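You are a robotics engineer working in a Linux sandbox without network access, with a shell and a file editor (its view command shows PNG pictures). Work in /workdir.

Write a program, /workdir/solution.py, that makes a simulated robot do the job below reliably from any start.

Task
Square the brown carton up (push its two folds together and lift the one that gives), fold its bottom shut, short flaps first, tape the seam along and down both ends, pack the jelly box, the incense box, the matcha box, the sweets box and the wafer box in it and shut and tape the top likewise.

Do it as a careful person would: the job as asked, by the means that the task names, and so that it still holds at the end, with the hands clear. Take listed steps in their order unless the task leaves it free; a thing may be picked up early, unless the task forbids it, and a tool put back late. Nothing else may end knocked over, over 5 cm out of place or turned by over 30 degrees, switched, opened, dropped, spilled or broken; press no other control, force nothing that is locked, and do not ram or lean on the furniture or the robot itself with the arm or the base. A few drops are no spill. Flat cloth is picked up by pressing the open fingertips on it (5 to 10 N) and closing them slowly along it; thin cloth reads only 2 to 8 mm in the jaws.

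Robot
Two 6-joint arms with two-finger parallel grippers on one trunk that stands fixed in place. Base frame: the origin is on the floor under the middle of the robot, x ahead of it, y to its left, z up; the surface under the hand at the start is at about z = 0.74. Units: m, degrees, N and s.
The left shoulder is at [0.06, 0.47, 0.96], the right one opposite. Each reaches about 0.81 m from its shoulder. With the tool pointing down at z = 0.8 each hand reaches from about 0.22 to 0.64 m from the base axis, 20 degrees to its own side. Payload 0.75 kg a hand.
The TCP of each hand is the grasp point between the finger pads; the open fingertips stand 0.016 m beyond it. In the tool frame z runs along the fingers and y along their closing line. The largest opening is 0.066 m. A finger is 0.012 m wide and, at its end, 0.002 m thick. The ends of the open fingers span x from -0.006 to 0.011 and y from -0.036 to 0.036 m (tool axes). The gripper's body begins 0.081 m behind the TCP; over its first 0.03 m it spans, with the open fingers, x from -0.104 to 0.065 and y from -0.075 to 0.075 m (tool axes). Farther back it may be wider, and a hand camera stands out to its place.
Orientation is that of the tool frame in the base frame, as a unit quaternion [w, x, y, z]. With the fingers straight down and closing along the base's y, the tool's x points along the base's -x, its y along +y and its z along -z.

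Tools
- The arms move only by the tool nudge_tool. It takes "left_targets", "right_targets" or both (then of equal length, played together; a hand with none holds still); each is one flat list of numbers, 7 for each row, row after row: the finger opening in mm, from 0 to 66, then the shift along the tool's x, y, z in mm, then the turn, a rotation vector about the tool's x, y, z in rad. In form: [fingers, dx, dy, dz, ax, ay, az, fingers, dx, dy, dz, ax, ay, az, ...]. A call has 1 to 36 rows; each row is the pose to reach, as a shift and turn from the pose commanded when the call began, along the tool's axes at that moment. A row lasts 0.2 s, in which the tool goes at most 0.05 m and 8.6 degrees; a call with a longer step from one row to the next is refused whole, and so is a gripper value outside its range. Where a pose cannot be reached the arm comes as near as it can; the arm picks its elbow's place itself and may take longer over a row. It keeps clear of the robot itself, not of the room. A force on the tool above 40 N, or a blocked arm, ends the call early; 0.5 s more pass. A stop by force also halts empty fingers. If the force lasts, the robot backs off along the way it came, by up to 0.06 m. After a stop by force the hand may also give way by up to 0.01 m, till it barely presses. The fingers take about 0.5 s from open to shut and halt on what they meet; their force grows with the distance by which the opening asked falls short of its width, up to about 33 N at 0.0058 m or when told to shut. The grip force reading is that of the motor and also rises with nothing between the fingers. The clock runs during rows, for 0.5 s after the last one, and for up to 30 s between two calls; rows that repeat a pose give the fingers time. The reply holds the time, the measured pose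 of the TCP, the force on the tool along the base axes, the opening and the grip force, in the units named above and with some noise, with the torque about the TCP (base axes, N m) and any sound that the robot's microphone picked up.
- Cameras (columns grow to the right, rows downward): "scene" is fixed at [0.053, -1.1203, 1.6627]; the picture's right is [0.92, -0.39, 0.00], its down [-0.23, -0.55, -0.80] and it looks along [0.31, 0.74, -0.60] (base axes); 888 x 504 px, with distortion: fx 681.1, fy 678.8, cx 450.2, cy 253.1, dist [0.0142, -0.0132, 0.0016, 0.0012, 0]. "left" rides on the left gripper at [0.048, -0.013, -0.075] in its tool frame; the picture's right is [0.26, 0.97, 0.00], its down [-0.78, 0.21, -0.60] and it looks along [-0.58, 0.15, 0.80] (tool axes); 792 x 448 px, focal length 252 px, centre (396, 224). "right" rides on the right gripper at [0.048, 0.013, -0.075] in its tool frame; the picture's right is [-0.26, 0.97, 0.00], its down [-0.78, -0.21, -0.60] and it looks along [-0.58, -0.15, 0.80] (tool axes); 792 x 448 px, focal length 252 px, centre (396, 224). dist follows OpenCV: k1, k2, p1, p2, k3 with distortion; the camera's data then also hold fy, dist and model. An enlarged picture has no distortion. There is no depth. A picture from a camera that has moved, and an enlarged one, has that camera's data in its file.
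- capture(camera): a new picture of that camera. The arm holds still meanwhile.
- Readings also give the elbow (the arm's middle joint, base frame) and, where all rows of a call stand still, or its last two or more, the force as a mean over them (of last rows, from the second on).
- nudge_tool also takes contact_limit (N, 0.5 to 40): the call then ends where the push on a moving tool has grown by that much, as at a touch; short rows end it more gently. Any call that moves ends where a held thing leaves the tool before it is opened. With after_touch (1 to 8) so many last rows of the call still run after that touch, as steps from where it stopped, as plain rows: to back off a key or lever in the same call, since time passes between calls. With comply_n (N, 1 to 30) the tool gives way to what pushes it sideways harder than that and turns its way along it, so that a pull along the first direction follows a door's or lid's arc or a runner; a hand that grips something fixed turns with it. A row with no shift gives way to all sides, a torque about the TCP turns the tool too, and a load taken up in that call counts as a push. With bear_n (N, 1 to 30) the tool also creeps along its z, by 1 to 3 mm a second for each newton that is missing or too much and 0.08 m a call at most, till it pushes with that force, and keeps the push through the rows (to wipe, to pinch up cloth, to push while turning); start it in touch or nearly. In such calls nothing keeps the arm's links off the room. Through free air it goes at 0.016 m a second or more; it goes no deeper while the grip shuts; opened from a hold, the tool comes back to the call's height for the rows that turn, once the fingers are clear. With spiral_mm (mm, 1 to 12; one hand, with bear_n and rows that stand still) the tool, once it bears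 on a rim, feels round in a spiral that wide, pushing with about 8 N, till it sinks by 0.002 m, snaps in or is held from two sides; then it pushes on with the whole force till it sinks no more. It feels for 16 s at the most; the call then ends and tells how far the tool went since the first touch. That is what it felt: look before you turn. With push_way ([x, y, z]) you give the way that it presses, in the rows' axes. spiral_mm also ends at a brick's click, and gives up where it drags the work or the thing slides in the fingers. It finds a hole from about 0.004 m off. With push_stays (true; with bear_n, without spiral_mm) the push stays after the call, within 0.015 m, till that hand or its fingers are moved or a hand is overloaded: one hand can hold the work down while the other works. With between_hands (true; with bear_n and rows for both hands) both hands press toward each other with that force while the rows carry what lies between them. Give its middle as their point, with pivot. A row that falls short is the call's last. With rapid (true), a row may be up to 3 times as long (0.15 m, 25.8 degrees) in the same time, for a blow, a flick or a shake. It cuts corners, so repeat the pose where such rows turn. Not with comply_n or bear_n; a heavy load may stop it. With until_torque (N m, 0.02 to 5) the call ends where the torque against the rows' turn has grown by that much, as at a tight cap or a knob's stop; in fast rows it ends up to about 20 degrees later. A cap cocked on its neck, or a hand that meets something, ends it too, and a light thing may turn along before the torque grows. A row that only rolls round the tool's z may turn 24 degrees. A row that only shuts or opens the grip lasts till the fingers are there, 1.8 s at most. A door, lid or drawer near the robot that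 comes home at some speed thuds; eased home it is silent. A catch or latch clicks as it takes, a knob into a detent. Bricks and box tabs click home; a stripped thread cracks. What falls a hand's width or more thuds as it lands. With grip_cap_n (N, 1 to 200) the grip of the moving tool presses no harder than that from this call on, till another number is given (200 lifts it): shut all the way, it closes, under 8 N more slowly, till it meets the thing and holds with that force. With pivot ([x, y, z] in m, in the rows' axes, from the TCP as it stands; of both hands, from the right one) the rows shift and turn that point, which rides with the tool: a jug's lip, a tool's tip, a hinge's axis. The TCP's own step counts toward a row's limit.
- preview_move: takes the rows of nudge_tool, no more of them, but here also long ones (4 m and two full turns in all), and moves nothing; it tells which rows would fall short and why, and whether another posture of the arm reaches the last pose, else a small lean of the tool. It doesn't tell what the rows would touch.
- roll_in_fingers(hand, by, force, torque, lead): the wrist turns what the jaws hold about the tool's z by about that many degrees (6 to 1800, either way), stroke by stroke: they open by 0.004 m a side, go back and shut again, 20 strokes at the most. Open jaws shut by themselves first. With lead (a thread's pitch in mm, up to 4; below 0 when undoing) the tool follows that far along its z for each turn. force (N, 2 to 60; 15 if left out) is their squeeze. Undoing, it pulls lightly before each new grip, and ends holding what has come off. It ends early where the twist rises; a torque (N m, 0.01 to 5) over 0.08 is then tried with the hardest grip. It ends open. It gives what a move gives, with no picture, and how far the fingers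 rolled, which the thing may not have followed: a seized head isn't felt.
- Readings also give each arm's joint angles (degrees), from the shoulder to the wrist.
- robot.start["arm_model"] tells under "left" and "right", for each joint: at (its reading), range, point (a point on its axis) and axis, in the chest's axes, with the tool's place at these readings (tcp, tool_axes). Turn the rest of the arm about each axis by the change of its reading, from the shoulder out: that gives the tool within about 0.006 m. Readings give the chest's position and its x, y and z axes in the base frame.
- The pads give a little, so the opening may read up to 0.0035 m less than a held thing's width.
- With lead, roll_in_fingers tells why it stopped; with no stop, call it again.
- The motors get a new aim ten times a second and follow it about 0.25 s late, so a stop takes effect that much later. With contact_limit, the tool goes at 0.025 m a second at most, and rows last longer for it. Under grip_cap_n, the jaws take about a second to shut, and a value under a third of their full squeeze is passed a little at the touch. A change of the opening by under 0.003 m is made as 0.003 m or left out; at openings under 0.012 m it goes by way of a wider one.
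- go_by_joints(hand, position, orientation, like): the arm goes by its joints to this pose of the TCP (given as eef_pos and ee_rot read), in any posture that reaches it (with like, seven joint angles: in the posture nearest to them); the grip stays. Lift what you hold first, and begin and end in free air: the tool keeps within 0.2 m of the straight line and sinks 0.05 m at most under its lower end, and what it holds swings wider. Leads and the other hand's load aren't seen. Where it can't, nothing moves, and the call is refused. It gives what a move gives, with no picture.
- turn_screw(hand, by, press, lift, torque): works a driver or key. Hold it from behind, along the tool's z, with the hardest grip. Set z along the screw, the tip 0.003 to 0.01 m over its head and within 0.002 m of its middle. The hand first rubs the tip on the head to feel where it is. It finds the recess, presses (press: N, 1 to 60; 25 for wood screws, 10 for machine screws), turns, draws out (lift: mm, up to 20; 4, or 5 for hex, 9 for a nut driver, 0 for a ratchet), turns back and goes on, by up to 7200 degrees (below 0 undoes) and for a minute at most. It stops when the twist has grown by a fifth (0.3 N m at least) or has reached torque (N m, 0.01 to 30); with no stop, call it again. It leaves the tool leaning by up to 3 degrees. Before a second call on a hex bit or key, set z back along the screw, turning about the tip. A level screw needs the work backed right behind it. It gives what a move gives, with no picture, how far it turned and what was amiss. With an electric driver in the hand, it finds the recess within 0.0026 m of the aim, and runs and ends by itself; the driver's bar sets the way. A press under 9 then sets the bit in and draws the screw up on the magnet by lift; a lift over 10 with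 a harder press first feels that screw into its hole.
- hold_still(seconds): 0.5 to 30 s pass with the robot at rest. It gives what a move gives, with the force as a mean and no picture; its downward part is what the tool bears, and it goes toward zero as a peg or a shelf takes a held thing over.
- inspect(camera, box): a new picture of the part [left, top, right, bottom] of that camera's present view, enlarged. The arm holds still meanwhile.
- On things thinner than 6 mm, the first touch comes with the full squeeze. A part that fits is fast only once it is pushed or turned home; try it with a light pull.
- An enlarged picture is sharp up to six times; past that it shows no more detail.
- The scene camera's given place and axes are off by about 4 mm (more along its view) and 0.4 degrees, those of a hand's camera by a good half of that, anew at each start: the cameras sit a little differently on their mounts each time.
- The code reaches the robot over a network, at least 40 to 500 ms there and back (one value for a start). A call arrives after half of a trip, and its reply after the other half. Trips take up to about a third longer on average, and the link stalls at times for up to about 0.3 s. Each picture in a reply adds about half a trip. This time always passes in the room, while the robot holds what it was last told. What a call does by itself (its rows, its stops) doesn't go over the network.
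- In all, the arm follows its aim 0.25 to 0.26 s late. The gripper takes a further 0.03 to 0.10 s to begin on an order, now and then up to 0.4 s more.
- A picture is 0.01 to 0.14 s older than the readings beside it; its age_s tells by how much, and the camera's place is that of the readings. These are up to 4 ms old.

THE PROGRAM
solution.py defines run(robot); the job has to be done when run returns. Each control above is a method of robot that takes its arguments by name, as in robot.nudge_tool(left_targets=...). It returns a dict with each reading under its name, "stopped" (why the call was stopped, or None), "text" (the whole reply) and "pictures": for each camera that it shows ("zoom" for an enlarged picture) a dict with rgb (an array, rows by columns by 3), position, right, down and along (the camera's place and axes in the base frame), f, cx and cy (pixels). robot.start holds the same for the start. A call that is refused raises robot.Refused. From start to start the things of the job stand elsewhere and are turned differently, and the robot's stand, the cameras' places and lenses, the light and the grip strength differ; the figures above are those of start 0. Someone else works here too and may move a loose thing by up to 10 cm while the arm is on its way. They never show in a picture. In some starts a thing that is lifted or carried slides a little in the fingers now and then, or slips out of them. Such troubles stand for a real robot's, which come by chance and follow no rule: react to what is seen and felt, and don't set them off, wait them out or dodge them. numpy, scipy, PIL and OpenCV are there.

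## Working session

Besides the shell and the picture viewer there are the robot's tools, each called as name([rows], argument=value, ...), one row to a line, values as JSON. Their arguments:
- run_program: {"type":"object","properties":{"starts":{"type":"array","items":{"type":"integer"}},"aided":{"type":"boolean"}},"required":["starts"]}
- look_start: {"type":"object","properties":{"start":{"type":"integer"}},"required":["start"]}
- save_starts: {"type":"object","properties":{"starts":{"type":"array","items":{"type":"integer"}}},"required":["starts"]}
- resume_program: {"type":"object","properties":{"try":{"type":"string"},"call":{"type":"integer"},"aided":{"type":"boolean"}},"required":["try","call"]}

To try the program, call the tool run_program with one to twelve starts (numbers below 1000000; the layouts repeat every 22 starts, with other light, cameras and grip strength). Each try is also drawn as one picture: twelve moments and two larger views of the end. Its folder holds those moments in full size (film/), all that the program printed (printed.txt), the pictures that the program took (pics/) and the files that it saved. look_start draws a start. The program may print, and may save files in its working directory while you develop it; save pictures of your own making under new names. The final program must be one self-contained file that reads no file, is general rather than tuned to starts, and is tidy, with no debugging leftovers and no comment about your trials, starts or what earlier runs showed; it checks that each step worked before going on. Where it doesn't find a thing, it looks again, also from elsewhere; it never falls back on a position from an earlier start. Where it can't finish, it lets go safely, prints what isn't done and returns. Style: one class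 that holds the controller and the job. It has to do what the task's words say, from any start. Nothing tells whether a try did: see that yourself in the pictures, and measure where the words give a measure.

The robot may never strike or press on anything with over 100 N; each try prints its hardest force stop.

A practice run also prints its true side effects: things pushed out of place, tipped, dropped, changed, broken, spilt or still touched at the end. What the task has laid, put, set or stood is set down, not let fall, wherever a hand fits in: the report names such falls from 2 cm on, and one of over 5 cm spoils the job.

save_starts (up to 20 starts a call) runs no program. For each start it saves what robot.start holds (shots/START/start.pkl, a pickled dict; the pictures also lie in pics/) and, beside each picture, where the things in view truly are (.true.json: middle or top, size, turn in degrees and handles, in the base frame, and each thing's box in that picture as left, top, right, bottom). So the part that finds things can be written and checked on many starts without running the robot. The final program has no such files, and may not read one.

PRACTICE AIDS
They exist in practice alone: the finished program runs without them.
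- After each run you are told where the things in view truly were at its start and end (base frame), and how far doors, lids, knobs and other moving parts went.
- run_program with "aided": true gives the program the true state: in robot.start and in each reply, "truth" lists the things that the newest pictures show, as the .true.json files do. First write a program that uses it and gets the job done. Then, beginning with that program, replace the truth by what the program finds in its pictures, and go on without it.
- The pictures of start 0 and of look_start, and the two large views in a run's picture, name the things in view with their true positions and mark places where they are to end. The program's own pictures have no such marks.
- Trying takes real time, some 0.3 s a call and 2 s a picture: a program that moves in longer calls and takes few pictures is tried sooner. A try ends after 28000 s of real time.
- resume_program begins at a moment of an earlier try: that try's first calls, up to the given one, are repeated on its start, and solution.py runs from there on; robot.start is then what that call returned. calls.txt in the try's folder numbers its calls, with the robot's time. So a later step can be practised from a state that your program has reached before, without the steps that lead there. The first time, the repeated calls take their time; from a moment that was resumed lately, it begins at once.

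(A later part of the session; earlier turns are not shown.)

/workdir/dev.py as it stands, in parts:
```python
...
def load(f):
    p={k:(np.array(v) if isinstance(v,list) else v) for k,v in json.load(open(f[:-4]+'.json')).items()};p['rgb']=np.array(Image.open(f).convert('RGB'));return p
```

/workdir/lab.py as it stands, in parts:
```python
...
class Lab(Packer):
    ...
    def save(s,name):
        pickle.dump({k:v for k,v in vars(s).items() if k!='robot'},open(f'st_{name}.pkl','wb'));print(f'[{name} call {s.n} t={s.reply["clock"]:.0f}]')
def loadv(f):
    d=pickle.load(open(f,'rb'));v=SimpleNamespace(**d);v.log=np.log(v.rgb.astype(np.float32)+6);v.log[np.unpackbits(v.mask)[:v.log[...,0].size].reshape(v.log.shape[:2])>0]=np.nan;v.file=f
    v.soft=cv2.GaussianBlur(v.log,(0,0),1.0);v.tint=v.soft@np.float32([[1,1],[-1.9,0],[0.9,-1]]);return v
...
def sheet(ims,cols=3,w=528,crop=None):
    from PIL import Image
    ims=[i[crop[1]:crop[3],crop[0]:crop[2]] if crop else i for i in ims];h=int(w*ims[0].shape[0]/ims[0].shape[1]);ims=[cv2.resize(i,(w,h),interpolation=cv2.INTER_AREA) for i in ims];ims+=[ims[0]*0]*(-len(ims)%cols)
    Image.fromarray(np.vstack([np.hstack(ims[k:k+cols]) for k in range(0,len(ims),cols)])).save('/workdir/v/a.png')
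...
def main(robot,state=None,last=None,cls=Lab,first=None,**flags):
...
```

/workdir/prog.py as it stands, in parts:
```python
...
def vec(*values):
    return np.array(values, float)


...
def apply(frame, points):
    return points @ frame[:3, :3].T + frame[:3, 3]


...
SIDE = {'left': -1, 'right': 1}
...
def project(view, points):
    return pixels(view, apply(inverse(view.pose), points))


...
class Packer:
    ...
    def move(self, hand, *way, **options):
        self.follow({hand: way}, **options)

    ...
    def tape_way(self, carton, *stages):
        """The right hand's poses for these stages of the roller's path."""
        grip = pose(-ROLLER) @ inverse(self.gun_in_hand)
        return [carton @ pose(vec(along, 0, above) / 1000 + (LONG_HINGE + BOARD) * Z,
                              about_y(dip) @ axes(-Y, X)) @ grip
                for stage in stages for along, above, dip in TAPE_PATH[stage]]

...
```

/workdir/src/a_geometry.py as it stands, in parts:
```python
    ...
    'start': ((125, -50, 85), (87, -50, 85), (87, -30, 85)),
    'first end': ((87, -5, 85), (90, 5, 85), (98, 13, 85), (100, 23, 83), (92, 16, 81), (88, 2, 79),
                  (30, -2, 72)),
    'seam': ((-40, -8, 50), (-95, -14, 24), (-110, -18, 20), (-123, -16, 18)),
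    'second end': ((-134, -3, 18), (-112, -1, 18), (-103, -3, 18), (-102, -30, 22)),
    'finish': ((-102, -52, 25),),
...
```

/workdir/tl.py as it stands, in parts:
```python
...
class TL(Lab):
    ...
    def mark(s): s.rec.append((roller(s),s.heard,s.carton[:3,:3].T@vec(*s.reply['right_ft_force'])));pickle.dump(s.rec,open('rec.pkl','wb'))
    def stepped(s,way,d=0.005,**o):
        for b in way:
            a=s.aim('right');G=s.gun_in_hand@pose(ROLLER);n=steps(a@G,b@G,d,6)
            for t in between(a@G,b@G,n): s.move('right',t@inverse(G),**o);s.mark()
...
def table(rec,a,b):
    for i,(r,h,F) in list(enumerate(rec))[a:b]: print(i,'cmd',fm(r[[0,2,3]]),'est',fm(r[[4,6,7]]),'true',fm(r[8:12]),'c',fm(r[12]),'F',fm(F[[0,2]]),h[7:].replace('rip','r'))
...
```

```bash
cd /workdir && for k in 0 1 2 4 7 8 9 12 13; do echo "== $k"; grep -E "roll_tape|tail_length|taped call|done call|Trouble" runs/102_start$k/log.txt | sed -E 's/^#[0-9]+ roll_tape //; s/^#[0-9]+ tail_length /T/; s/first end/1/; s/second end/2/; s/seam/S/; s/start/\n  st/; s/finish/f/; s/ t=[0-9]+//' | grep -v "gun was not found" | tr '\n' '|' | sed 's/||/\n/g' | cut -c1-200; echo; done; sed -n '/^GUN =/,/^def held_gun/p;/^TAPE_PATH/,/^$/p' src/a_geometry.py; sed -n '/^def held_gun/,/^$/p' src/a_geometry.py
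```

```text
== 0
|  st r|1 rrrr|S rrrrrrrr|2 rr|f |Tleft 62|Tright 66|[taped call 347]
  st rsr|1 rr|S rrrrrrrr|2 r|f |Tleft 46|Tright 78|[done call 615]|

== 1
|  st r|1 rrr|S rrrrrrrr|2 rr|f |Tleft 62|Tright 62|[taped call 353]
  st rsr|1 rrr|S rrrrrrr|2 r|f |Tleft 58|Tright 78|[done call 608]|

== 2
|  st r|1 rrrr|S rrrrrrrr|2 rr|f |Tleft 62|Tright 62|[taped call 342]
  st rsr|1 rrrr|S rrrrrrr|2 rr|f sr|Tleft 78|Tright 78|[done call 600]|

== 4
|  st r|1 rrr|S rrrrrrrr|2 r|f |Tleft 62|Tright 62|[taped call 377]
  st rsr|1 rrr|S rrrrrrrrr|2 rrsr|f r
  st rsr|1 rrrr|S rrrrrrr|2 rr|f sr|Trouble: a move was cut short: stopped in row 11 (right hand): the held thing left the tool; the commanded pose is now the measured one|Trouble: the tape gun could 

== 7
|  st r|1 rrr|S rrrrrrrrr|2 rr|f |Tleft 62|Tright 62|[taped call 327]
  st rsr|1 rrr|S rrrrrrrr|2 rrsr|f 
  st rsr|1 rrr|S rrrrrrrrr|2 rrsr|f 
  st rsr|1 rrrr|S rrrrrrrr|2 rr|f sr|Tleft 78|Tright 78|[done call 700]|

== 8
|  st r|1 rrr|S rrrrrrrr|2 r|f |Tleft 62|Tright 62|[taped call 328]
  st rsr|1 rr|S rrrrrrrr|2 r|f r|Tleft 46|Tright 78|[done call 585]|

== 9
|  st r|1 rrrr|S rrrrrrrr|2 r|f |Tleft 62|Tright 66|[taped call 374]
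  st rsr|1 rrr|S rrrrrrrr|2 rrsr|f r
  st rsr|1 rrrr|S rrrrrrr|2 |f 
  st rsr|1 rrrr|S rrrrrrr|2 rsr|f |Trouble: a move was cut short: stopped in row 21 (right hand): the arm was blocked; the commanded pose is now the measured one|Trouble: the tape gun could not be put

== 12
|  st r|1 rrr|S rrrrrrrr|2 rr|f |Tleft 62|Tright 62|[taped call 340]
  st rsr|1 rrr|S rrrrrrr|2 rr|f sr|Tleft 78|Tright 78|[done call 634]|

== 13
|  st r|1 rrrr|S rrrrrrr|2 r|f |Tleft 62|Tright 62|[taped call 369]
  st rsr|1 rr|S rrrrrrrrr|2 r|f r|Tleft 50|Tright 78|[done call 658]|

GUN = [part(pose((0.001, 0, 0)), (0.122, 0.02, 0.029), 'red'),
       part(pose((0.1296, 0.026, 0)), (0.107, 0.107, 0.05), 'tape', True),
       part(pose((0.1296, 0.026, 0)), (0.071, 0.071, 0.051), 'red', True)]
GUN_GRIP = pose((0.035, 0, -0.004), axes(X * cos(44) - Z * sin(44), Z))
GUN_IN_HAND = vec(-0.016, 0, -0.032, 37.5)
GUN_NOSE = [part(pose((0.2, -0.025, 0)), (0.095, 0.045, 0.056))]


# Where the roller is sent, in mm along the seam and above it, and how far the gun's nose dips.
# The path lies inside the carton by as much as the arm has to give to press the tape on.
TAPE_PATH = {
TAPE_PATH = {
    'approach': ((150, 35, 75), (135, -50, 85)),
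    'approach': ((150, 35, 75), (135, -50, 85)),
    'start': ((125, -50, 85), (87, -50, 85), (87, -30, 85)),
    'start': ((125, -50, 85), (87, -50, 85), (87, -30, 85)),
    'first end': ((87, -5, 85), (90, 5, 85), (98, 13, 85), (100, 23, 83), (92, 16, 81), (88, 2, 79),
    'first end': ((87, -5, 85), (90, 5, 85), (98, 13, 85), (100, 23, 83), (92, 16, 81), (88, 2, 79),
                  (30, -2, 72)),
                  (30, -2, 72)),
    'seam': ((-40, -8, 50), (-95, -14, 24), (-110, -18, 20), (-123, -16, 18)),
    'seam': ((-40, -8, 50), (-95, -14, 24), (-110, -18, 20), (-123, -16, 18)),
    'second end': ((-134, -3, 18), (-112, -1, 18), (-103, -3, 18), (-102, -30, 22)),
    'second end': ((-134, -3, 18), (-112, -1, 18), (-103, -3, 18), (-102, -30, 22)),
    'finish': ((-102, -52, 25),),
    'finish': ((-102, -52, 25),),
    'leave': ((-135, -55, 25), (-175, -45, 35), (-175, 50, 45), (-100, 125, 45))}
    'leave': ((-135, -55, 25), (-175, -45, 35), (-175, 50, 45), (-100, 125, 45))}



def lying_gun(values):
    return placed(level(*values, TABLE + GUN_HEIGHT), GUN)


def held_gun(values):
def held_gun(values):
    """The gun's frame in the tool's, for x, y, z and its pitch."""
    return pose(values[:3], about_y(values[3]) @ axes(X, Z))
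```

View /workdir/runs/102_start4/film.png

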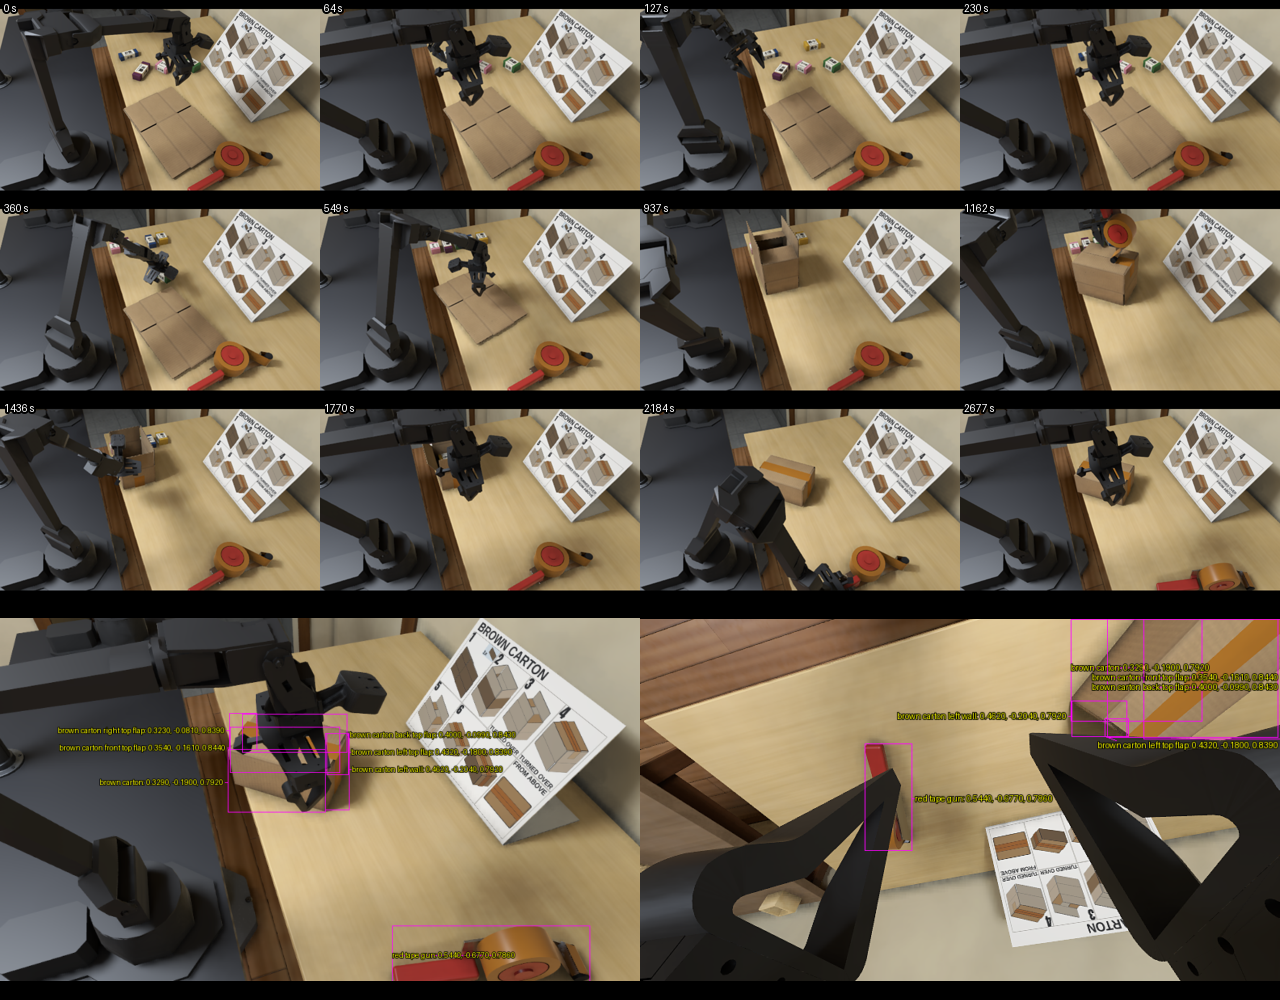

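```bash
cd /workdir && cat > /tmp/a.py <<'E'
from lab import *
import re
ims=[]
for k in (0,8,13,2):
    L=open(f'runs/102_start{k}/log.txt').read()
    for n,h,t in re.findall(r'#(\d+) tail_length (\w+) (\d+)',L):
        v=loadv(f'runs/102_start{k}/v{int(n):04d}_{h}.pkl');N={m:v.truth[m] for m in v.truth}
        st=pickle.load(open(f'runs/102_start{k}/st_{"taped" if int(n)<450 else "done"}.pkl','rb'));C=st['carton']
        u=project(v,apply(C,vec(SIDE[h]*.114,0,0))[None])[0].astype(int);x=np.clip(u[0]-80,0,632);y=np.clip(u[1]-70,0,308)
        im=cv2.resize(v.rgb[y:y+140,x:x+160],None,fx=2,fy=2,interpolation=cv2.INTER_CUBIC);cv2.putText(im,f'{k} {h} {t} {"bottom" if int(n)<450 else "top"}',(3,14),0,.5,(255,255,255),1);ims.append(im)
sheet(ims,4,320)
E
PYTHONPATH=. python /tmp/a.py
```

```text
Traceback (most recent call last):
  File "/tmp/a.py", line 1, in <module>
    from lab import *
  File "/workdir/lab.py", line 4, in <module>
    from prog import *
  File "/workdir/prog.py", line 14, in <module>
    import cv2
ModuleNotFoundError: No module named 'cv2'
```

View /workdir/v/a.png

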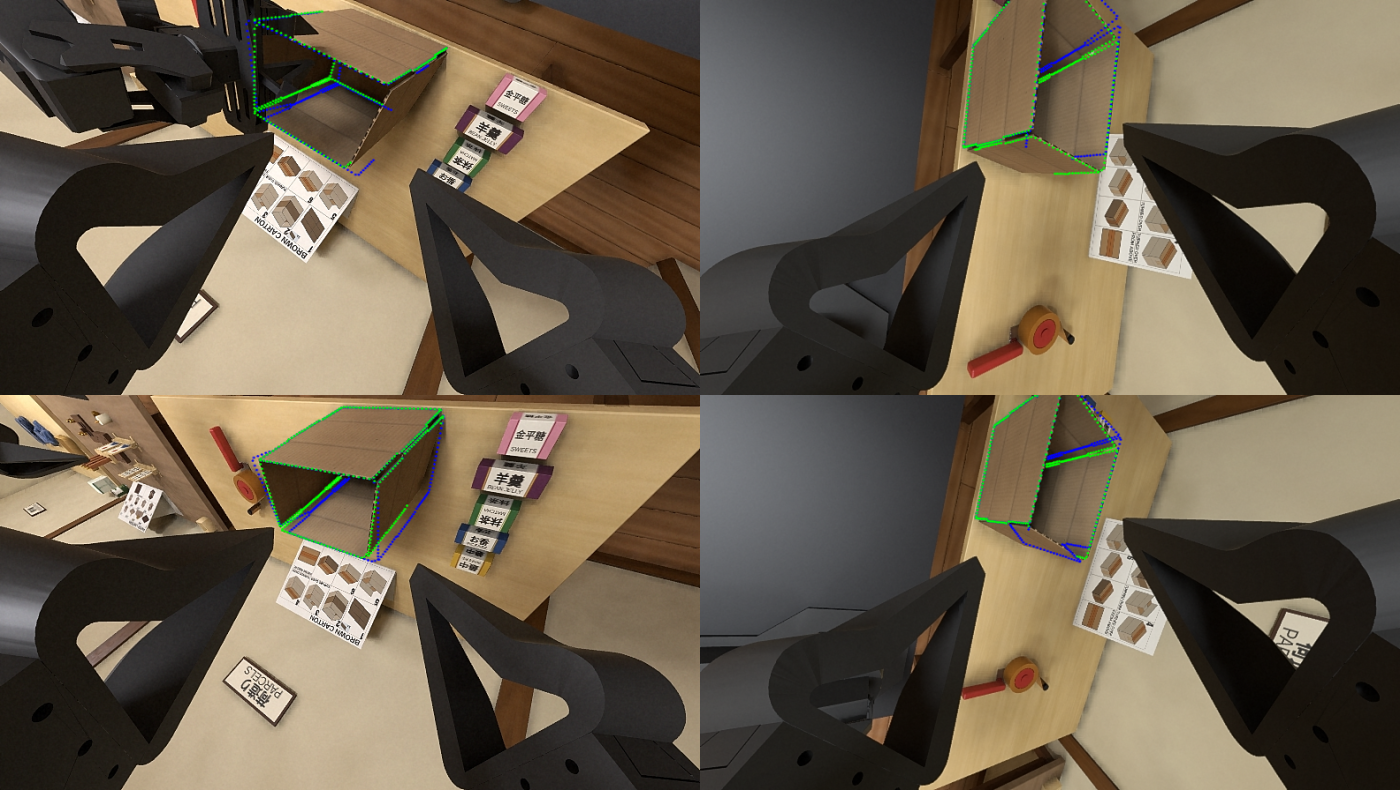

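```bash
cd /workdir && python - < /tmp/a.py
```

```text
(no output)
```

View /workdir/v/a.png

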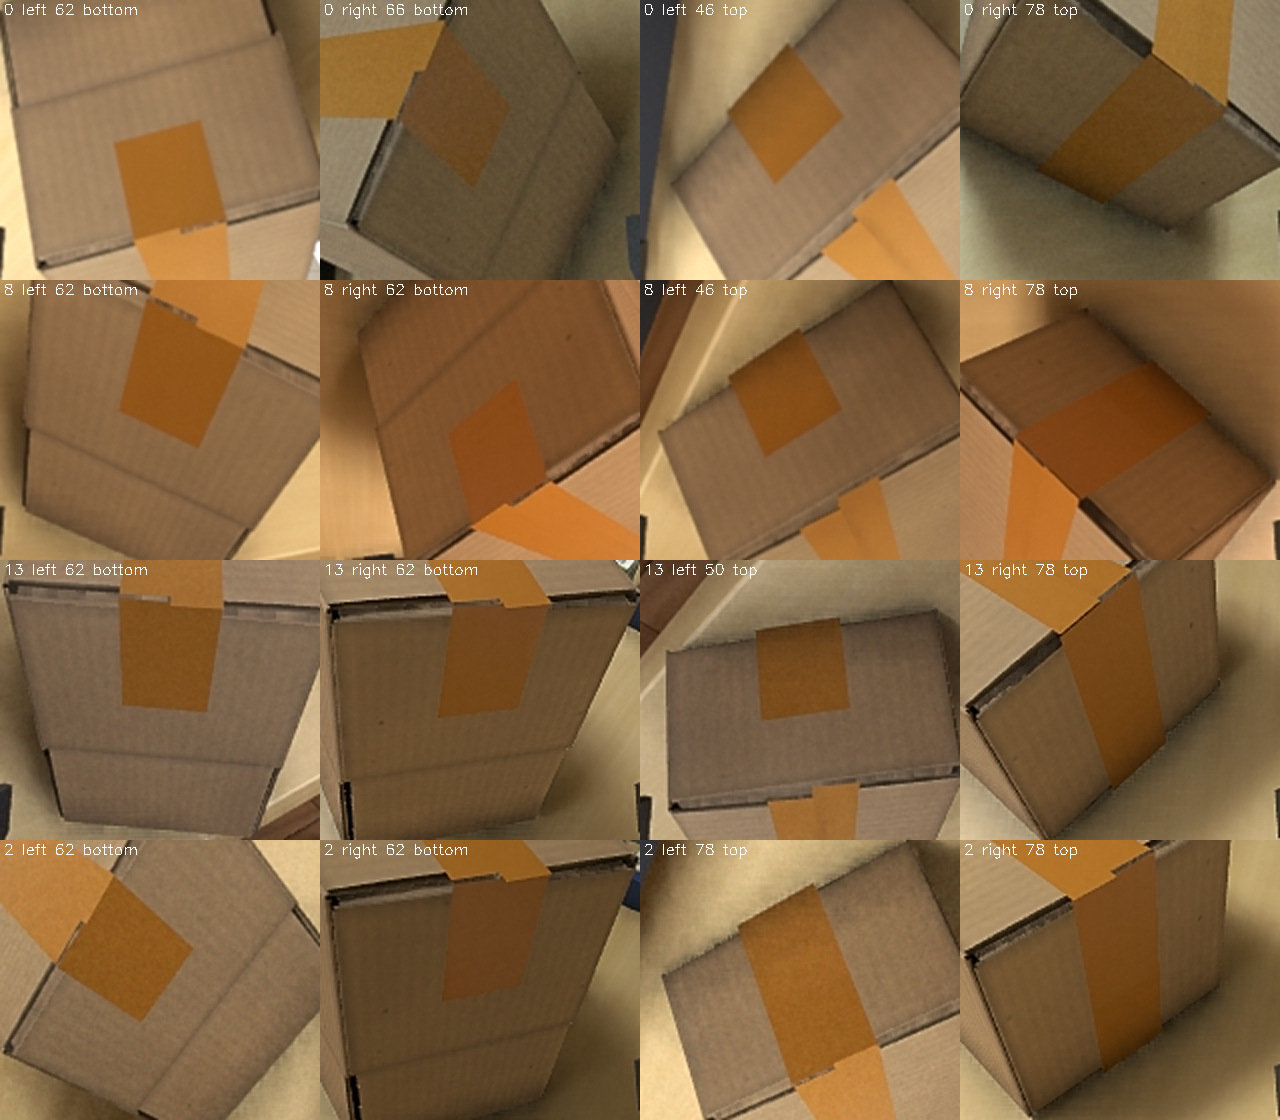

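```bash
cd /workdir; cat tl.py; grep -n "ROLLER" src/a_geometry.py; grep -n "shut2 call" runs/102_start*/log.txt; sed -n '/^def tape_contrasts/,/^def match_standing/p' src/a_vision.py
```

```text
"tape lab"
from lab import *
def roller(s):
    "true roller centre (along, across, above; mm) and dip in the true carton's frame, and the estimate from the joints"
    N=s.now;g=N['red tape gun'];c,R,w,m=ctrue(N);u=R[:,0]*np.sign(R[:,0]@s.carton[:3,0]);C=pose(m+(LONG_HINGE+BOARD)*Z,axes(Z,u));B=inverse(C)
    H=apply(B,vec(*g['handles'][0]));v=unit(apply(B,vec(*g['centre']))-H);n=unit(cross(v,vec(-v[2],0,v[0])));x=spin(-10*n)@v;y=cross(n,x)
    P=H+x*ROLLER[0]+y*ROLLER[1];E=inverse(shifted(s.carton,(LONG_HINGE+BOARD)*Z))@s.tool('right')@s.gun_in_hand;A=inverse(shifted(s.carton,(LONG_HINGE+BOARD)*Z))@s.aim('right')@s.gun_in_hand
    d=lambda x:-bearing(x[[0,2]])
    return np.r_[apply(A,ROLLER)*1000,d(A[:3,0]),apply(E,ROLLER)*1000,d(E[:3,0]),P*1000,d(x),apply(inverse(s.carton),m)[0]*1000]
class TL(Lab):
    rec=None
    def call(s,control,**a):
        r=super().call(control,**a)
        if s.rec is not None and control=='nudge_tool': s.heard=' '.join(l for l in r['text'].split('\n') if 'heard' in l)
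        return r
    def mark(s): s.rec.append((roller(s),s.heard,s.carton[:3,:3].T@vec(*s.reply['right_ft_force'])));pickle.dump(s.rec,open('rec.pkl','wb'))
    def stepped(s,way,d=0.005,**o):
        for b in way:
            a=s.aim('right');G=s.gun_in_hand@pose(ROLLER);n=steps(a@G,b@G,d,6)
            for t in between(a@G,b@G,n): s.move('right',t@inverse(G),**o);s.mark()
def plot(recs,box=(-150,150,-75,40),k=5):
    ims=[]
    for rec in recs:
        im=np.full(((box[3]-box[2])*k,(box[1]-box[0])*k,3),255,np.uint8);P=lambda x,z:(int((x-box[0])*k),int((box[3]-z)*k))
        for g in range(-200,200,10): cv2.line(im,P(g,-200),P(g,200),(235,)*3);cv2.line(im,P(-200,g),P(200,g),(235,)*3)
        half=[(113.5,-100),(113.5,-7.5),(110,-7.5),(110,-4),(107,-4),(107,0)];cv2.polylines(im,[np.array([P(*p) for p in half]+[P(-x,z) for x,z in half[::-1]])],False,(150,100,50),2)
        off=[(125.5,-100),(125.5,-7.5),(122,1),(115.5,8.5),(107,12)];cv2.polylines(im,[np.array([P(*p) for p in off]+[P(-x,z) for x,z in off[::-1]])],False,(200,180,150),1)
        for j,col in((0,(120,120,120)),(4,(0,0,255)),(8,(0,150,0))): cv2.polylines(im,[np.array([P(r[j],r[j+2]) for r,*_ in rec])],False,col,1,cv2.LINE_AA)
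        for i,(r,h,*_) in enumerate(rec):
            cv2.line(im,P(r[0],r[2]),P(r[8],r[10]),(215,215,215));cv2.circle(im,P(r[4],r[6]),2,(0,0,255),-1)
            cv2.circle(im,P(r[8],r[10]),7 if 'snap' in h else 3,(255,0,0) if 'snap' in h else (255,150,0) if 'rip' in h else (0,150,0),-1)
        ims.append(im)
    sheet(ims,1,ims[0].shape[1])
def table(rec,a,b):
    for i,(r,h,F) in list(enumerate(rec))[a:b]: print(i,'cmd',fm(r[[0,2,3]]),'est',fm(r[[4,6,7]]),'true',fm(r[8:12]),'c',fm(r[12]),'F',fm(F[[0,2]]),h[7:].replace('rip','r'))
def tw(s,*pts):
    TAPE_PATH['x']=pts;w=s.tape_way(s.carton,'x');del TAPE_PATH['x'];return w
def zoom(s,name,along=-100,above=-10,half=60):
    from PIL import Image
    v=SimpleNamespace(**s.sv);u=project(v,apply(s.carton,vec(along/1000,0,LONG_HINGE+BOARD+above/1000)))
    r=s.robot.inspect(camera='scene',box=[int(u[0]-half),int(u[1]-half*.7),int(u[0]+half),int(u[1]+half*.7)]);s.n+=1;Image.fromarray(r['pictures']['zoom']['rgb']).save(f'z_{name}.png')
def scene(s): v=s.picture('scene');s.sv=dict(pose=v.pose,focal=v.focal,centre=v.centre,dist=v.dist)
def brief(run):
    for x in pickle.load(open(glob.glob(f'/workdir/runs/{run}*/rec.pkl')[0],'rb')):
        if x is None: print();continue
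        r,h,F=x;print(f'{r[8]:.0f},{r[10]:.0f},{r[11]:.0f}[{r[6]-r[2]:.0f}]{h[6:]}'.replace(' rip','R'),end=' ')
def zooms(run,cols=2,w=600):
    from PIL import Image
    sheet([np.array(Image.open(f)) for f in sorted(glob.glob(f'/workdir/runs/{run}*/z_*.png'))],cols,w)
351:ROLLER = vec(0.235, -0.034, 0)
runs/102_start0/log.txt:59:[shut2 call 547 t=1653]
runs/102_start1/log.txt:56:[shut2 call 555 t=1566]
runs/102_start12/log.txt:61:[shut2 call 580 t=1634]
runs/102_start13/log.txt:61:[shut2 call 605 t=1790]
runs/102_start2/log.txt:58:[shut2 call 546 t=1672]
runs/102_start4/log.txt:64:[shut2 call 589 t=1941]
runs/102_start7/log.txt:58:[shut2 call 560 t=1561]
runs/102_start8/log.txt:57:[shut2 call 528 t=1585]
runs/102_start9/log.txt:65:[shut2 call 610 t=1760]
def tape_contrasts(views, carton, points):
    """For each view, how much warmer the carton is at these points than on both sides of them."""
    warmths = [[sample(view.tint, project(view, apply(carton, points + aside * Y)))[:, 1]
                for aside in (0, -0.05, 0.05)] for view in views]
    return np.array([middle - np.fmax(near, far) for middle, near, far in warmths])


def has_tape(views, carton):
    """Whether the views show tape all along the seam."""
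    seam = np.array([(along, across, LONG_HINGE + 0.005) for along in np.linspace(-0.095, 0.095, 12)
                     for across in (-0.005, 0.005)])
    contrasts = tape_contrasts(views, carton, seam)
    seen = contrasts[np.isfinite(contrasts)]
    return len(seen) >= len(seam) and np.mean(seen > 0.3) > 0.85


def match_standing(height, expected, reach, views, others):
```

```bash
cd /workdir && cat src/b_control.py
```

```text
class Packer:
    """The controller of both arms and their cameras, and the job."""

    def __init__(self, robot):
        self.robot = robot
        self.reply = robot.start
        self.random = np.random.default_rng(0)
        self.things, self.boxes, self.cramped = {}, {}, False
        self.flats, self.gauge = [], []
        self.lying = self.standing = self.carton = self.height = None
        self.seen, self.taped, self.one_strip, self.sounds = False, False, False, []
        self.gun, self.gun_home, self.gun_out = None, None, False
        self.gun_in_hand = held_gun(GUN_IN_HAND)
        self.scene_error = np.eye(4)
        self.tints = {camera: np.zeros((0, 2)) for camera in HANDS + ('scene',)}
        self.arms = {}
        for hand in HANDS:
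            joints, camera = self.read_joints(hand), robot.start['pictures'][hand]
            self.arms[hand] = SimpleNamespace(
                joints=joints, rub=np.zeros(6), command=self.read_tool(hand), exact=False,
                opening=WIDE, load=[], origin=None, errors=np.zeros(18),
                mount=inverse(self.read_tool(hand)) @ camera_frame(camera))

    # ------------------------------------------------------------ readings and kinematics

    def read_joints(self, hand):
        return np.delete(vec(*self.reply[hand + '_joint angles']), 2)

    def read_tool(self, hand):
        rotation = Rotation.from_quat(np.roll(self.reply[hand + '_ee_rot'], -1)).as_matrix()
        return pose(self.reply[hand + '_eef_pos'], rotation)

    def read_opening(self, hand):
        return self.reply[hand + '_opening']

    @staticmethod
    def base_error(hand, errors):
        return pose(SHOULDER[hand] + errors[9:12], spin(errors[6:9])) @ pose(-SHOULDER[hand])

    def true_tool(self, hand, joints, errors=None):
        """Where the tool truly is when the joints read like this."""
        errors = self.arms[hand].errors if errors is None else errors
        return self.base_error(hand, errors) @ links(hand, joints + errors[:6])[2]

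    def aim(self, hand):
        return self.true_tool(hand, self.arms[hand].joints)

    def tool(self, hand):
        joints = self.read_joints(hand)
        return self.true_tool(hand, joints) @ inverse(links(hand, joints)[2]) @ self.read_tool(hand)

    def postures(self, hand, tool):
        errors = self.arms[hand].errors
        return [joints - errors[:6]
                for joints in solve(hand, inverse(self.base_error(hand, errors)) @ tool)]

    def trace(self, hand, joints, poses):
        """The postures that follow the poses from this one on, or None where there is a break."""
        path, least = [], min(slack(hand, joints) - 0.5, 0)
        for tool in poses:
            options = self.postures(hand, tool)
            if not options:
                return None
            nearest = min(options, key=lambda option: np.abs(option - joints).max())
            if np.abs(nearest - joints).max() > 70 or slack(hand, nearest) < least:
                return None
            joints = nearest
            path.append(joints)
        return path

    def entry(self, hand, way):
        """The slack along a way of poses and the posture in which it is best begun."""
        options = []
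        for joints in self.postures(hand, way[0]):
            path = self.trace(hand, joints, filled(way))
            if path:
                least = min(min(slack(hand, q), abs(q[4])) for q in path)
                travel = np.abs(joints - self.arms[hand].joints).max()
                options.append((min(least, 12) - travel / 60, least, joints))
        return max(options, key=lambda option: option[0])[1:] if options else (-1, None)

    # ------------------------------------------------------------ motion

    def call(self, control, **arguments):
        try:
            reply = getattr(self.robot, control)(**arguments)
        except self.robot.Refused as refusal:
            raise RuntimeError(f'{control} was refused: {refusal}') from refusal
        if 'left_eef_pos' in reply:
            self.reply = reply
        for heard in re.findall(r'heard: (.*)', reply['text']):
            self.sounds += heard.split(', ')
        return reply

    def wait(self, seconds):
        self.call('hold_still', seconds=seconds)

    @staticmethod
    def command_for(hand, joints, rub):
        """The posture to ask for, so that the soft joints come to rest in the given one."""
        return joints - sag(hand, joints) + rub * JOINT_FRICTION

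    def lose_track(self, hand):
        """After a stop the robot holds the measured pose instead of the one asked for."""
        arm = self.arms[hand]
        arm.joints, arm.command, arm.exact = self.read_joints(hand), self.read_tool(hand), False

    def jump(self, hand, joints):
        """Go to a posture by the joints, which also ties the commanded pose down again."""
        arm = self.arms[hand]
        rub = np.clip(arm.rub + (joints - arm.joints) / 0.15, -1, 1)
        asked = self.command_for(hand, joints, rub)
        command = links(hand, asked)[2]
        reply = self.call('go_by_joints', hand=hand, position=command[:3, 3].tolist(),
                          orientation=np.roll(Rotation.from_matrix(command[:3, :3]).as_quat(),
                                              1).tolist(),
                          like=np.insert(asked, 2, 0).tolist())
        if reply['stopped']:
            self.lose_track(hand)
            raise RuntimeError(f'the {hand} arm was stopped: {reply["stopped"]}')
        arm.joints, arm.rub, arm.command, arm.exact = joints, rub, command, True

    def play(self, paths, **options):
        """Run through equally long lists of postures, a row of 0.2 s for each."""
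        last = {hand: (self.arms[hand].joints, self.arms[hand].command) for hand in paths}
        rubs = {hand: self.arms[hand].rub for hand in paths}
        begin, rows = {hand: last[hand][1] for hand in paths}, []
        for postures in zip(*paths.values()):
            commands = {}
            for hand, joints in zip(paths, postures):
                rubs[hand] = np.clip(rubs[hand] + (joints - last[hand][0]) / 0.15, -1, 1)
                commands[hand] = links(hand, self.command_for(hand, joints, rubs[hand]))[2]
            count = max(steps(last[hand][1], commands[hand], 0.048, 8.3) for hand in paths)
            rows += zip(*(between(last[hand][1], commands[hand], count) for hand in paths))
            last = {hand: (joints, commands[hand]) for hand, joints in zip(paths, postures)}
        while rows:
            done = self.send(begin, rows[:36], options)
            begin, rows = dict(zip(paths, rows[done - 1])), rows[done:]
        for hand in paths:
            arm = self.arms[hand]
            (arm.joints, arm.command), arm.rub = last[hand], rubs[hand]

    def send(self, begin, rows, options):
        """Send rows of poses for the hands that are commanded to begin, and tell how many ran."""
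        targets = {hand + '_targets': [
            float(value) for shift, turn in (offset(begin[hand], tool) for tool in poses)
            for value in (self.arms[hand].opening * 1000, *shift * 1000, *np.radians(turn))]
            for hand, poses in zip(begin, zip(*rows))}
        reply = self.call('nudge_tool', **targets, **options)
        if not reply['stopped'] and 'out of reach' not in reply['text']:
            return len(rows)
        short = re.search(r'row (\d+):[^;]*; short by ([\d.]+) m and ([\d.]+) deg', reply['text'])
        if reply['stopped'] or not short or float(short[2]) > 0.006 or float(short[3]) > 5:
            for hand in begin:
                self.lose_track(hand)
            raise RuntimeError(f'a move was cut short: {reply["stopped"] or "out of reach"}')
        for hand in begin:
            self.arms[hand].exact = False
        return min(int(short[1]), len(rows), key=lambda count: sum(
            steps(tool, self.read_tool(hand), 0.002, 1) for hand, tool in zip(begin, rows[count - 1])))

    def follow(self, ways, speed=0.12, turn=30, hold=0, **options):
        """Move the hands together in straight lines through their lists of poses."""
        ways = {hand: [self.aim(hand)] + list(way) for hand, way in ways.items()}
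        counts = np.max([[steps(a, b, speed * 0.2, turn * 0.2) for a, b in zip(way, way[1:])]
                         for way in ways.values()], axis=0)
        paths = {}
        for hand, way in ways.items():
            poses = [tool for a, b, count in zip(way, way[1:], counts)
                     for tool in between(a, b, count)]
            path = self.trace(hand, self.arms[hand].joints, poses)
            if path is None:
                raise RuntimeError(f'the {hand} hand cannot reach {way[-1][:3, 3].round(3)}')
            paths[hand] = path + path[-1:] * hold
        self.play(paths, **options)

    def move(self, hand, *way, **options):
        self.follow({hand: way}, **options)

    def shift(self, hand, by, **options):
        self.move(hand, shifted(self.aim(hand), by), **options)

    def grip(self, hand, opening, **options):
        self.arms[hand].opening = opening
        self.play({hand: [self.arms[hand].joints] * 3}, **options)
        return self.read_opening(hand)

    # ------------------------------------------------------------ ways through free air

    def hulls(self, hand, joints, opening):
        upper, fore, _ = links(hand, joints)
        tool = self.true_tool(hand, joints)
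        return ([apply(upper, UPPER_ARM_HULL), apply(fore, FOREARM_HULL)]
                + [apply(tool, hull) for hull in hand_hulls(hand, round(opening, 3))])

    def arm_points(self, hand, joints, opening=None):
        arm = self.arms[hand]
        load = placed(self.true_tool(hand, joints), arm.load)
        return np.concatenate(self.hulls(hand, joints, arm.opening if opening is None else opening)
                              + [outline_points([p], 4) for p in load])

    def obstacles(self, *ignored):
        return [p for name, shape in self.things.items() if name not in ignored for p in shape]

    def room_for(self, hand, opening=None, ignored=(), alone=False):
        """A function that tells how much room the arm has in a posture."""
        other = cKDTree(self.arm_points(OTHER[hand], HOME if alone else self.arms[OTHER[hand]].joints))
        obstacles = [thickened(p) for p in self.obstacles(*ignored)]

        def room(joints):
            points = self.arm_points(hand, joints, opening)
            return min(points[:, 2].min() - TABLE, distance(points, obstacles),
                       other.query(points, distance_upper_bound=0.1)[0].min() - 0.025,
                       slack(hand, joints) / 250)
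        return room

    def is_open(self, hand, way, opening, ignored=(), least=0.002):
        """Whether the hand can follow the way with room to spare, once the other is at home."""
        if not all(self.postures(hand, tool) for tool in way):
            return False
        spare, joints = self.entry(hand, way)
        room = self.room_for(hand, opening, ignored, alone=True)
        return spare > 1 and all(room(q) >= least
                                 for q in reversed(self.trace(hand, joints, filled(way))))

    def joint_line(self, hand, a, b):
        """Postures from a to b, close enough for one row each."""
        count = math.ceil(max(np.abs(b - a)[3:].max() / 8, np.abs(b - a)[:3].sum() / 6, 1))
        return list(np.linspace(a, b, count + 1)[1:])

    def route(self, hand, goal):
        """The corners of a short way to the goal posture that touches nothing."""
        start, room = self.arms[hand].joints, self.room_for(hand)
        ends = [(self.true_tool(hand, joints), room(joints)) for joints in (start, goal)]

        def is_free(joints):
            place = self.true_tool(hand, joints)[:3, 3]
            return room(joints) >= min(0.02, *(has - 0.003 + 0.15 * norm(place - tool[:3, 3])
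                                               for tool, has in ends))

        nodes = [start, goal]
        for joints, (tool, _) in zip((start, goal), ends):
            inward = unit((SHOULDER[hand] - tool[:3, 3]) * (1, 1, 0))
            for by in (0.06 * Z, 0.14 * Z, 0.1 * Z + 0.08 * inward, 0.22 * Z + 0.15 * inward,
                       -0.08 * tool[:3, 2]):
                nodes += self.trace(hand, joints, [shifted(tool, by)]) or []
            nodes += [np.r_[joints[0], HOME[1:3], joints[3:]], np.r_[HOME[:3], joints[3:]]]
        nodes += [start + (goal - start) * self.random.uniform()
                  + self.random.normal((0, -20, 0, 0, 0, 0), 20) for _ in range(25)]
        nodes[2:] = [joints for joints in nodes[2:] if abs(joints[4]) > 12]
        queue, reached = [(0.0, 0.0, (0,))], set()
        weights = vec(1, 1, 1, 0.5, 0.6, 0.3)
        while queue:
            _, cost, trail = heapq.heappop(queue)
            here = nodes[trail[-1]]
            if trail[-1] in reached or len(trail) > 1 and not all(
                    map(is_free, reversed(self.joint_line(hand, nodes[trail[-2]], here)))):
                continue
            if trail[-1] == 1:
                return [nodes[k] for k in trail]
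            reached.add(trail[-1])
            for k in set(range(len(nodes))) - reached:
                further = cost + norm((nodes[k] - here) * weights) + 5
                heapq.heappush(queue, (further + norm((goal - nodes[k]) * weights), further,
                                       trail + (k,)))
        raise RuntimeError(f'there is no free way for the {hand} arm')

    def travel(self, hand, goal, opening=None):
        """Go through free air to a posture, by another way if the robot balks at the first."""
        arm = self.arms[hand]
        arm.opening = arm.opening if opening is None else opening
        try:
            self.run_route(hand, self.route(hand, goal))
        except RuntimeError:
            if self.reply['stopped']:
                raise
            for posture in (np.r_[HOME[:3], arm.joints[3:]], np.r_[HOME[:3], goal[3:]], goal):
                self.run_route(hand, self.route(hand, posture))
        if not arm.load and abs(self.read_opening(hand) - arm.opening) > 0.004:
            self.grip(hand, arm.opening)

    def run_route(self, hand, corners):
        self.play({hand: [joints for a, b in zip(corners, corners[1:])
                          for joints in self.joint_line(hand, a, b)] + corners[-1:]})
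        if np.abs(self.read_joints(hand) - corners[-1]).max() > 8:
            self.lose_track(hand)
            self.jump(hand, corners[-1])
        elif not self.arms[hand].exact:
            with contextlib.suppress(RuntimeError):
                self.jump(hand, corners[-1])

    def enter(self, ways, opening=None):
        """Bring each hand to the first pose of its way, in a posture that can follow the way."""
        postures = {hand: self.entry(hand, way)[1] for hand, way in ways.items()}
        for hand, joints in postures.items():
            if joints is None:
                raise RuntimeError(f'the way from {ways[hand][0][:3, 3].round(3)} is out of '
                                   f'reach for the {hand} hand')
        for hand, joints in postures.items():
            self.travel(hand, joints, opening)

    def go_home(self, *hands, posture=HOME):
        for hand in hands:
            if np.abs(self.arms[hand].joints - posture).max() > 1:
                self.travel(hand, posture)

    def withdraw(self, hand):
        """Take a hand back and up, away from what it may touch."""
        tool = self.aim(hand)
        back, inward = -tool[:3, 2], unit((SHOULDER[hand] - tool[:3, 3]) * (1, 1, 0))
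        for by in (0.08 * unit(back + Z), 0.08 * unit(back + Z + inward), 0.05 * Z, 0.04 * back):
            if self.trace(hand, self.arms[hand].joints, between(tool, shifted(tool, by), 4)):
                return self.shift(hand, by, speed=0.08)
        return None

    def set_down(self, hand):
        """Bring what a hand holds back to where it was taken, or else straight down."""
        arm = self.arms[hand]
        try:
            if steps(self.aim(hand), arm.origin, 0.015, 10) > 1:
                self.enter({hand: [shifted(arm.origin, 0.05 * Z), arm.origin]})
            self.move(hand, arm.origin, speed=0.06, hold=1)
        except RuntimeError:
            lowest = outline_points(placed(self.aim(hand), arm.load))[:, 2].min()
            with contextlib.suppress(RuntimeError):
                self.shift(hand, min(TABLE - lowest, 0) * Z, speed=0.025, contact_limit=12)

    def let_go(self, hand):
        """Open the fingers, once what they hold has been set down."""
        arm = self.arms[hand]
        if arm.load and self.read_opening(hand) > 0.01:
            self.set_down(hand)
        arm.load = []
        self.grip(hand, min(self.read_opening(hand) + 0.016, WIDE), grip_cap_n=200)

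    def recover(self, trouble):
        """Let go of all but the tape gun, and take both hands away from the work."""
        print('Trouble:', trouble)
        for hand in HANDS:
            with contextlib.suppress(RuntimeError):
                if hand == 'left' or not self.has_gun():
                    self.let_go(hand)
        for hand in HANDS:
            with contextlib.suppress(RuntimeError):
                if self.room_for(hand)(self.arms[hand].joints) < 0.015:
                    self.withdraw(hand)

    # ------------------------------------------------------------ cameras

    def true_camera(self, hand, joints, given, errors=None):
        """Where a hand's camera truly is, from the place that the robot gives for it."""
        errors = self.arms[hand].errors if errors is None else errors
        return (self.true_tool(hand, joints, errors) @ inverse(links(hand, joints)[2]) @ given
                @ pose(errors[15:], spin(errors[12:15])))

    def picture(self, camera):
        """A new picture, with the camera's true place and the arms masked out."""
        shot = self.call('capture', camera=camera)['pictures'][camera]
        view = SimpleNamespace(
            name=camera, given=camera_frame(shot), pose=camera_frame(shot), rgb=shot['rgb'],
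            focal=vec(shot['f'], shot.get('fy', shot['f'])), centre=vec(shot['cx'], shot['cy']),
            dist=shot.get('dist'))
        if camera in HANDS:
            view.joints = self.read_joints(camera)
            view.pose = self.true_camera(camera, view.joints, view.given)
        else:
            view.pose = self.scene_error @ view.given
        hulls = []
        for hand in HANDS:
            pieces = self.hulls(hand, self.read_joints(hand), max(self.read_opening(hand), 0))
            hulls += pieces[:6] if hand == camera else pieces
        develop(view, hulls)
        if len(self.tints[camera]) < 4000:
            self.tints[camera] = np.r_[self.tints[camera], table_tints(view, self.obstacles('room'))]
        view.table = commonest(self.tints[camera])
        return view

    def viewpoints(self, hand, target, way, pitch, reach, spread=1.0, count=60, wide=None):
        """Free postures in which the camera looks at the target, each with its distance from
        the wish to look toward the bearing way, down by pitch and from so far away.
        The picture's width lies about along the bearing wide, if that is given."""
        mount, room, found = self.arms[hand].mount, self.room_for(hand), []
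        sight = axes(vec(0, -0.48, 1), X)
        for _ in range(count * 30):
            miss = self.random.normal(0, spread, 3)
            down = np.clip(pitch + 8 * miss[1], 30, 89)
            ray = heading(way + 15 * miss[0]) * cos(down) - Z * sin(down)
            eye = target - ray * reach * (1 + 0.07 * miss[2])
            roll = self.random.uniform(0, 360)
            roll = roll if wide is None else wide + 180 * (roll > 180) + 12 * spread * cos(2 * roll)
            camera = pose(eye, axes(ray, heading(roll)) @ sight.T)
            found += [(norm(miss), joints) for joints in self.postures(hand, camera @ inverse(mount))
                      if abs(joints[4]) > 15 and slack(hand, joints) > 6 and room(joints) > 0.024]
            if len(found) >= count:
                break
        return found

    def look(self, hand, target, way, pitch, reach, spread=1.0, wide=None):
        """Take a picture of the target with a hand's camera."""
        arm = self.arms[hand]
        options = (self.viewpoints(hand, target, way, pitch, reach, spread, wide=wide)
                   or self.viewpoints(hand, target, way, pitch, reach * 1.3, 3.0))
        if not options:
            raise RuntimeError(f'the {hand} hand finds no place from which to look')
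        _, joints = min(options, key=lambda o: o[0] / spread + np.abs(o[1] - arm.joints).max() / 60)
        self.travel(hand, joints, None if arm.load else WIDE)
        return self.picture(hand)

    def overviews(self, *targets):
        """Pictures of the table from ever other places, each hand at home before the next."""
        self.go_home(*HANDS, posture=ASIDE)
        yield self.picture('scene')
        for target in targets:
            for hand in sorted(HANDS, key=lambda hand: norm(target - SHOULDER[hand])):
                self.go_home(OTHER[hand])
                yield self.look(hand, target, bearing(target - SHOULDER[hand]), 60, 0.45, 1.5)
```

```bash
cd /workdir && cat > solution.py <<'E'
import sys;sys.path.insert(0,'/workdir')
from tl import *
class S(TL):
    def roll_tape(s,stage):
        if stage=='start': s.save('start');s.rec=[]
        if stage=='second end': s.save('seam')
        s.sounds=[]
        if stage in('second end','finish'): s.stepped(s.tape_way(s.carton,stage),0.006,speed=0.03,turn=12)
        else:
            for w in s.tape_way(s.carton,stage): s.move('right',w,speed=0.03,turn=12);s.mark()
        if stage=='finish': table(s.rec,0,99);raise SystemError
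        return s.sounds
def run(robot):
    main(robot,'102_start0:shut2',cls=S)
E
```

```text
(no output)
```

resume_program(try="102_start0", call=547, aided=true)

```text
start 0: the program ran to its end; ended at 1798 s after 61 calls; force stops 0; side effects: gift carton back top is still touched; gift gun is still touched; picture: runs/103_start0/film.png
truly, at the start (base frame, m): brown carton middle [0.373, -0.259, 0.742], turned -17.0 degrees; jelly box middle [0.39, 0.201, 0.756], turned -97.0 degrees; brown carton inside top [0.36, -0.301, 0.818], turned -17.0 degrees; incense box middle [0.49, 0.07, 0.754], turned -10.0 degrees; matcha box middle [0.4, -0.028, 0.759], turned 94.0 degrees; sweets box middle [0.314, 0.076, 0.756], turned -152.0 degrees; wafer box middle [0.543, 0.2, 0.758], turned -148.0 degrees; brown carton front bottom flap middle [0.347, -0.344, 0.742], turned to 0.0 degrees (shut 90.0, open 0.0); brown carton left bottom flap middle [0.315, -0.33, 0.748], turned to 0.0 degrees (shut 90.0, open 0.0); brown carton back bottom flap middle [0.491, -0.386, 0.751], turned to 0.0 degrees (shut 90.0, open 0.0); brown carton left wall middle [0.339, -0.249, 0.748], turned to 2.0 degrees (shut 90.0, open 0.0); brown carton back wall middle [0.516, -0.301, 0.751], turned to 178.0 degrees (shut 90.0, open 0.0); brown carton right bottom flap middle [0.526, -0.393, 0.744], turned to -0.0 degrees (shut 90.0, open 0.0); red tape gun middle [0.445, -0.561, 0.769], turned 0.0 degrees; brown carton left top flap middle [0.363, -0.167, 0.748], turned to 0.0 degrees (shut 90.0, open 0.0); brown carton front top flap middle [0.398, -0.173, 0.742], turned to 0.0 degrees (shut 90.0, open 0.0)
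truly, at the end (base frame, m): brown carton middle [0.328, -0.238, 0.792], turned 143.0 degrees; matcha box middle [0.439, -0.228, 0.766], turned -125.0 degrees; sweets box middle [0.368, -0.178, 0.792], turned -125.0 degrees; brown carton back top flap middle [0.393, -0.143, 0.843], turned to 90.3 degrees (shut 90.0, open 0.0); brown carton back wall middle [0.416, -0.112, 0.792], turned to 92.3 degrees (shut 90.0, open 0.0); brown carton right top flap middle [0.314, -0.13, 0.839], turned to 90.0 degrees (shut 90.0, open 0.0); red tape gun middle [0.214, -0.058, 0.93], turned -34.0 degrees; brown carton front top flap middle [0.351, -0.208, 0.844], turned to 88.6 degrees (shut 90.0, open 0.0); brown carton right wall middle [0.283, -0.108, 0.792], turned to 87.7 degrees (shut 90.0, open 0.0); brown carton left top flap middle [0.43, -0.221, 0.839], turned to 90.0 degrees (shut 90.0, open 0.0); brown carton left wall middle [0.462, -0.243, 0.792], turned to 87.7 degrees (shut 90.0, open 0.0)
truly, parts that move: brown carton front bottom flap turns from 90 (shut) to 0 (open) degrees: 0 at the start, 0 to 90.3 on the way, 90 at the end; brown carton left bottom flap turns from 90 (shut) to 0 (open) degrees: 0 at the start, 0 to 131.5 on the way, 89.7 at the end; brown carton back bottom flap turns from 90 (shut) to 0 (open) degrees: 0 at the start, 0 to 90.3 on the way, 90 at the end; brown carton left wall turns from 90 (shut) to 0 (open) degrees: 2 at the start, 2 to 135 on the way, 87.7 at the end; brown carton back wall turns from 90 (shut) to 0 (open) degrees: 178 at the start, 45 to 178 on the way, 92.3 at the end; brown carton right bottom flap turns from 90 (shut) to 0 (open) degrees: -0 at the start, -0 to 131.1 on the way, 89.7 at the end; brown carton left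 top flap turns from 90 (shut) to 0 (open) degrees: 0 at the start, 0 to 126.6 on the way, 90 at the end; brown carton front top flap turns from 90 (shut) to 0 (open) degrees: 0 at the start, -59.1 to 90.5 on the way, 88.6 at the end
SystemError | troubles 0 cpu 12
```

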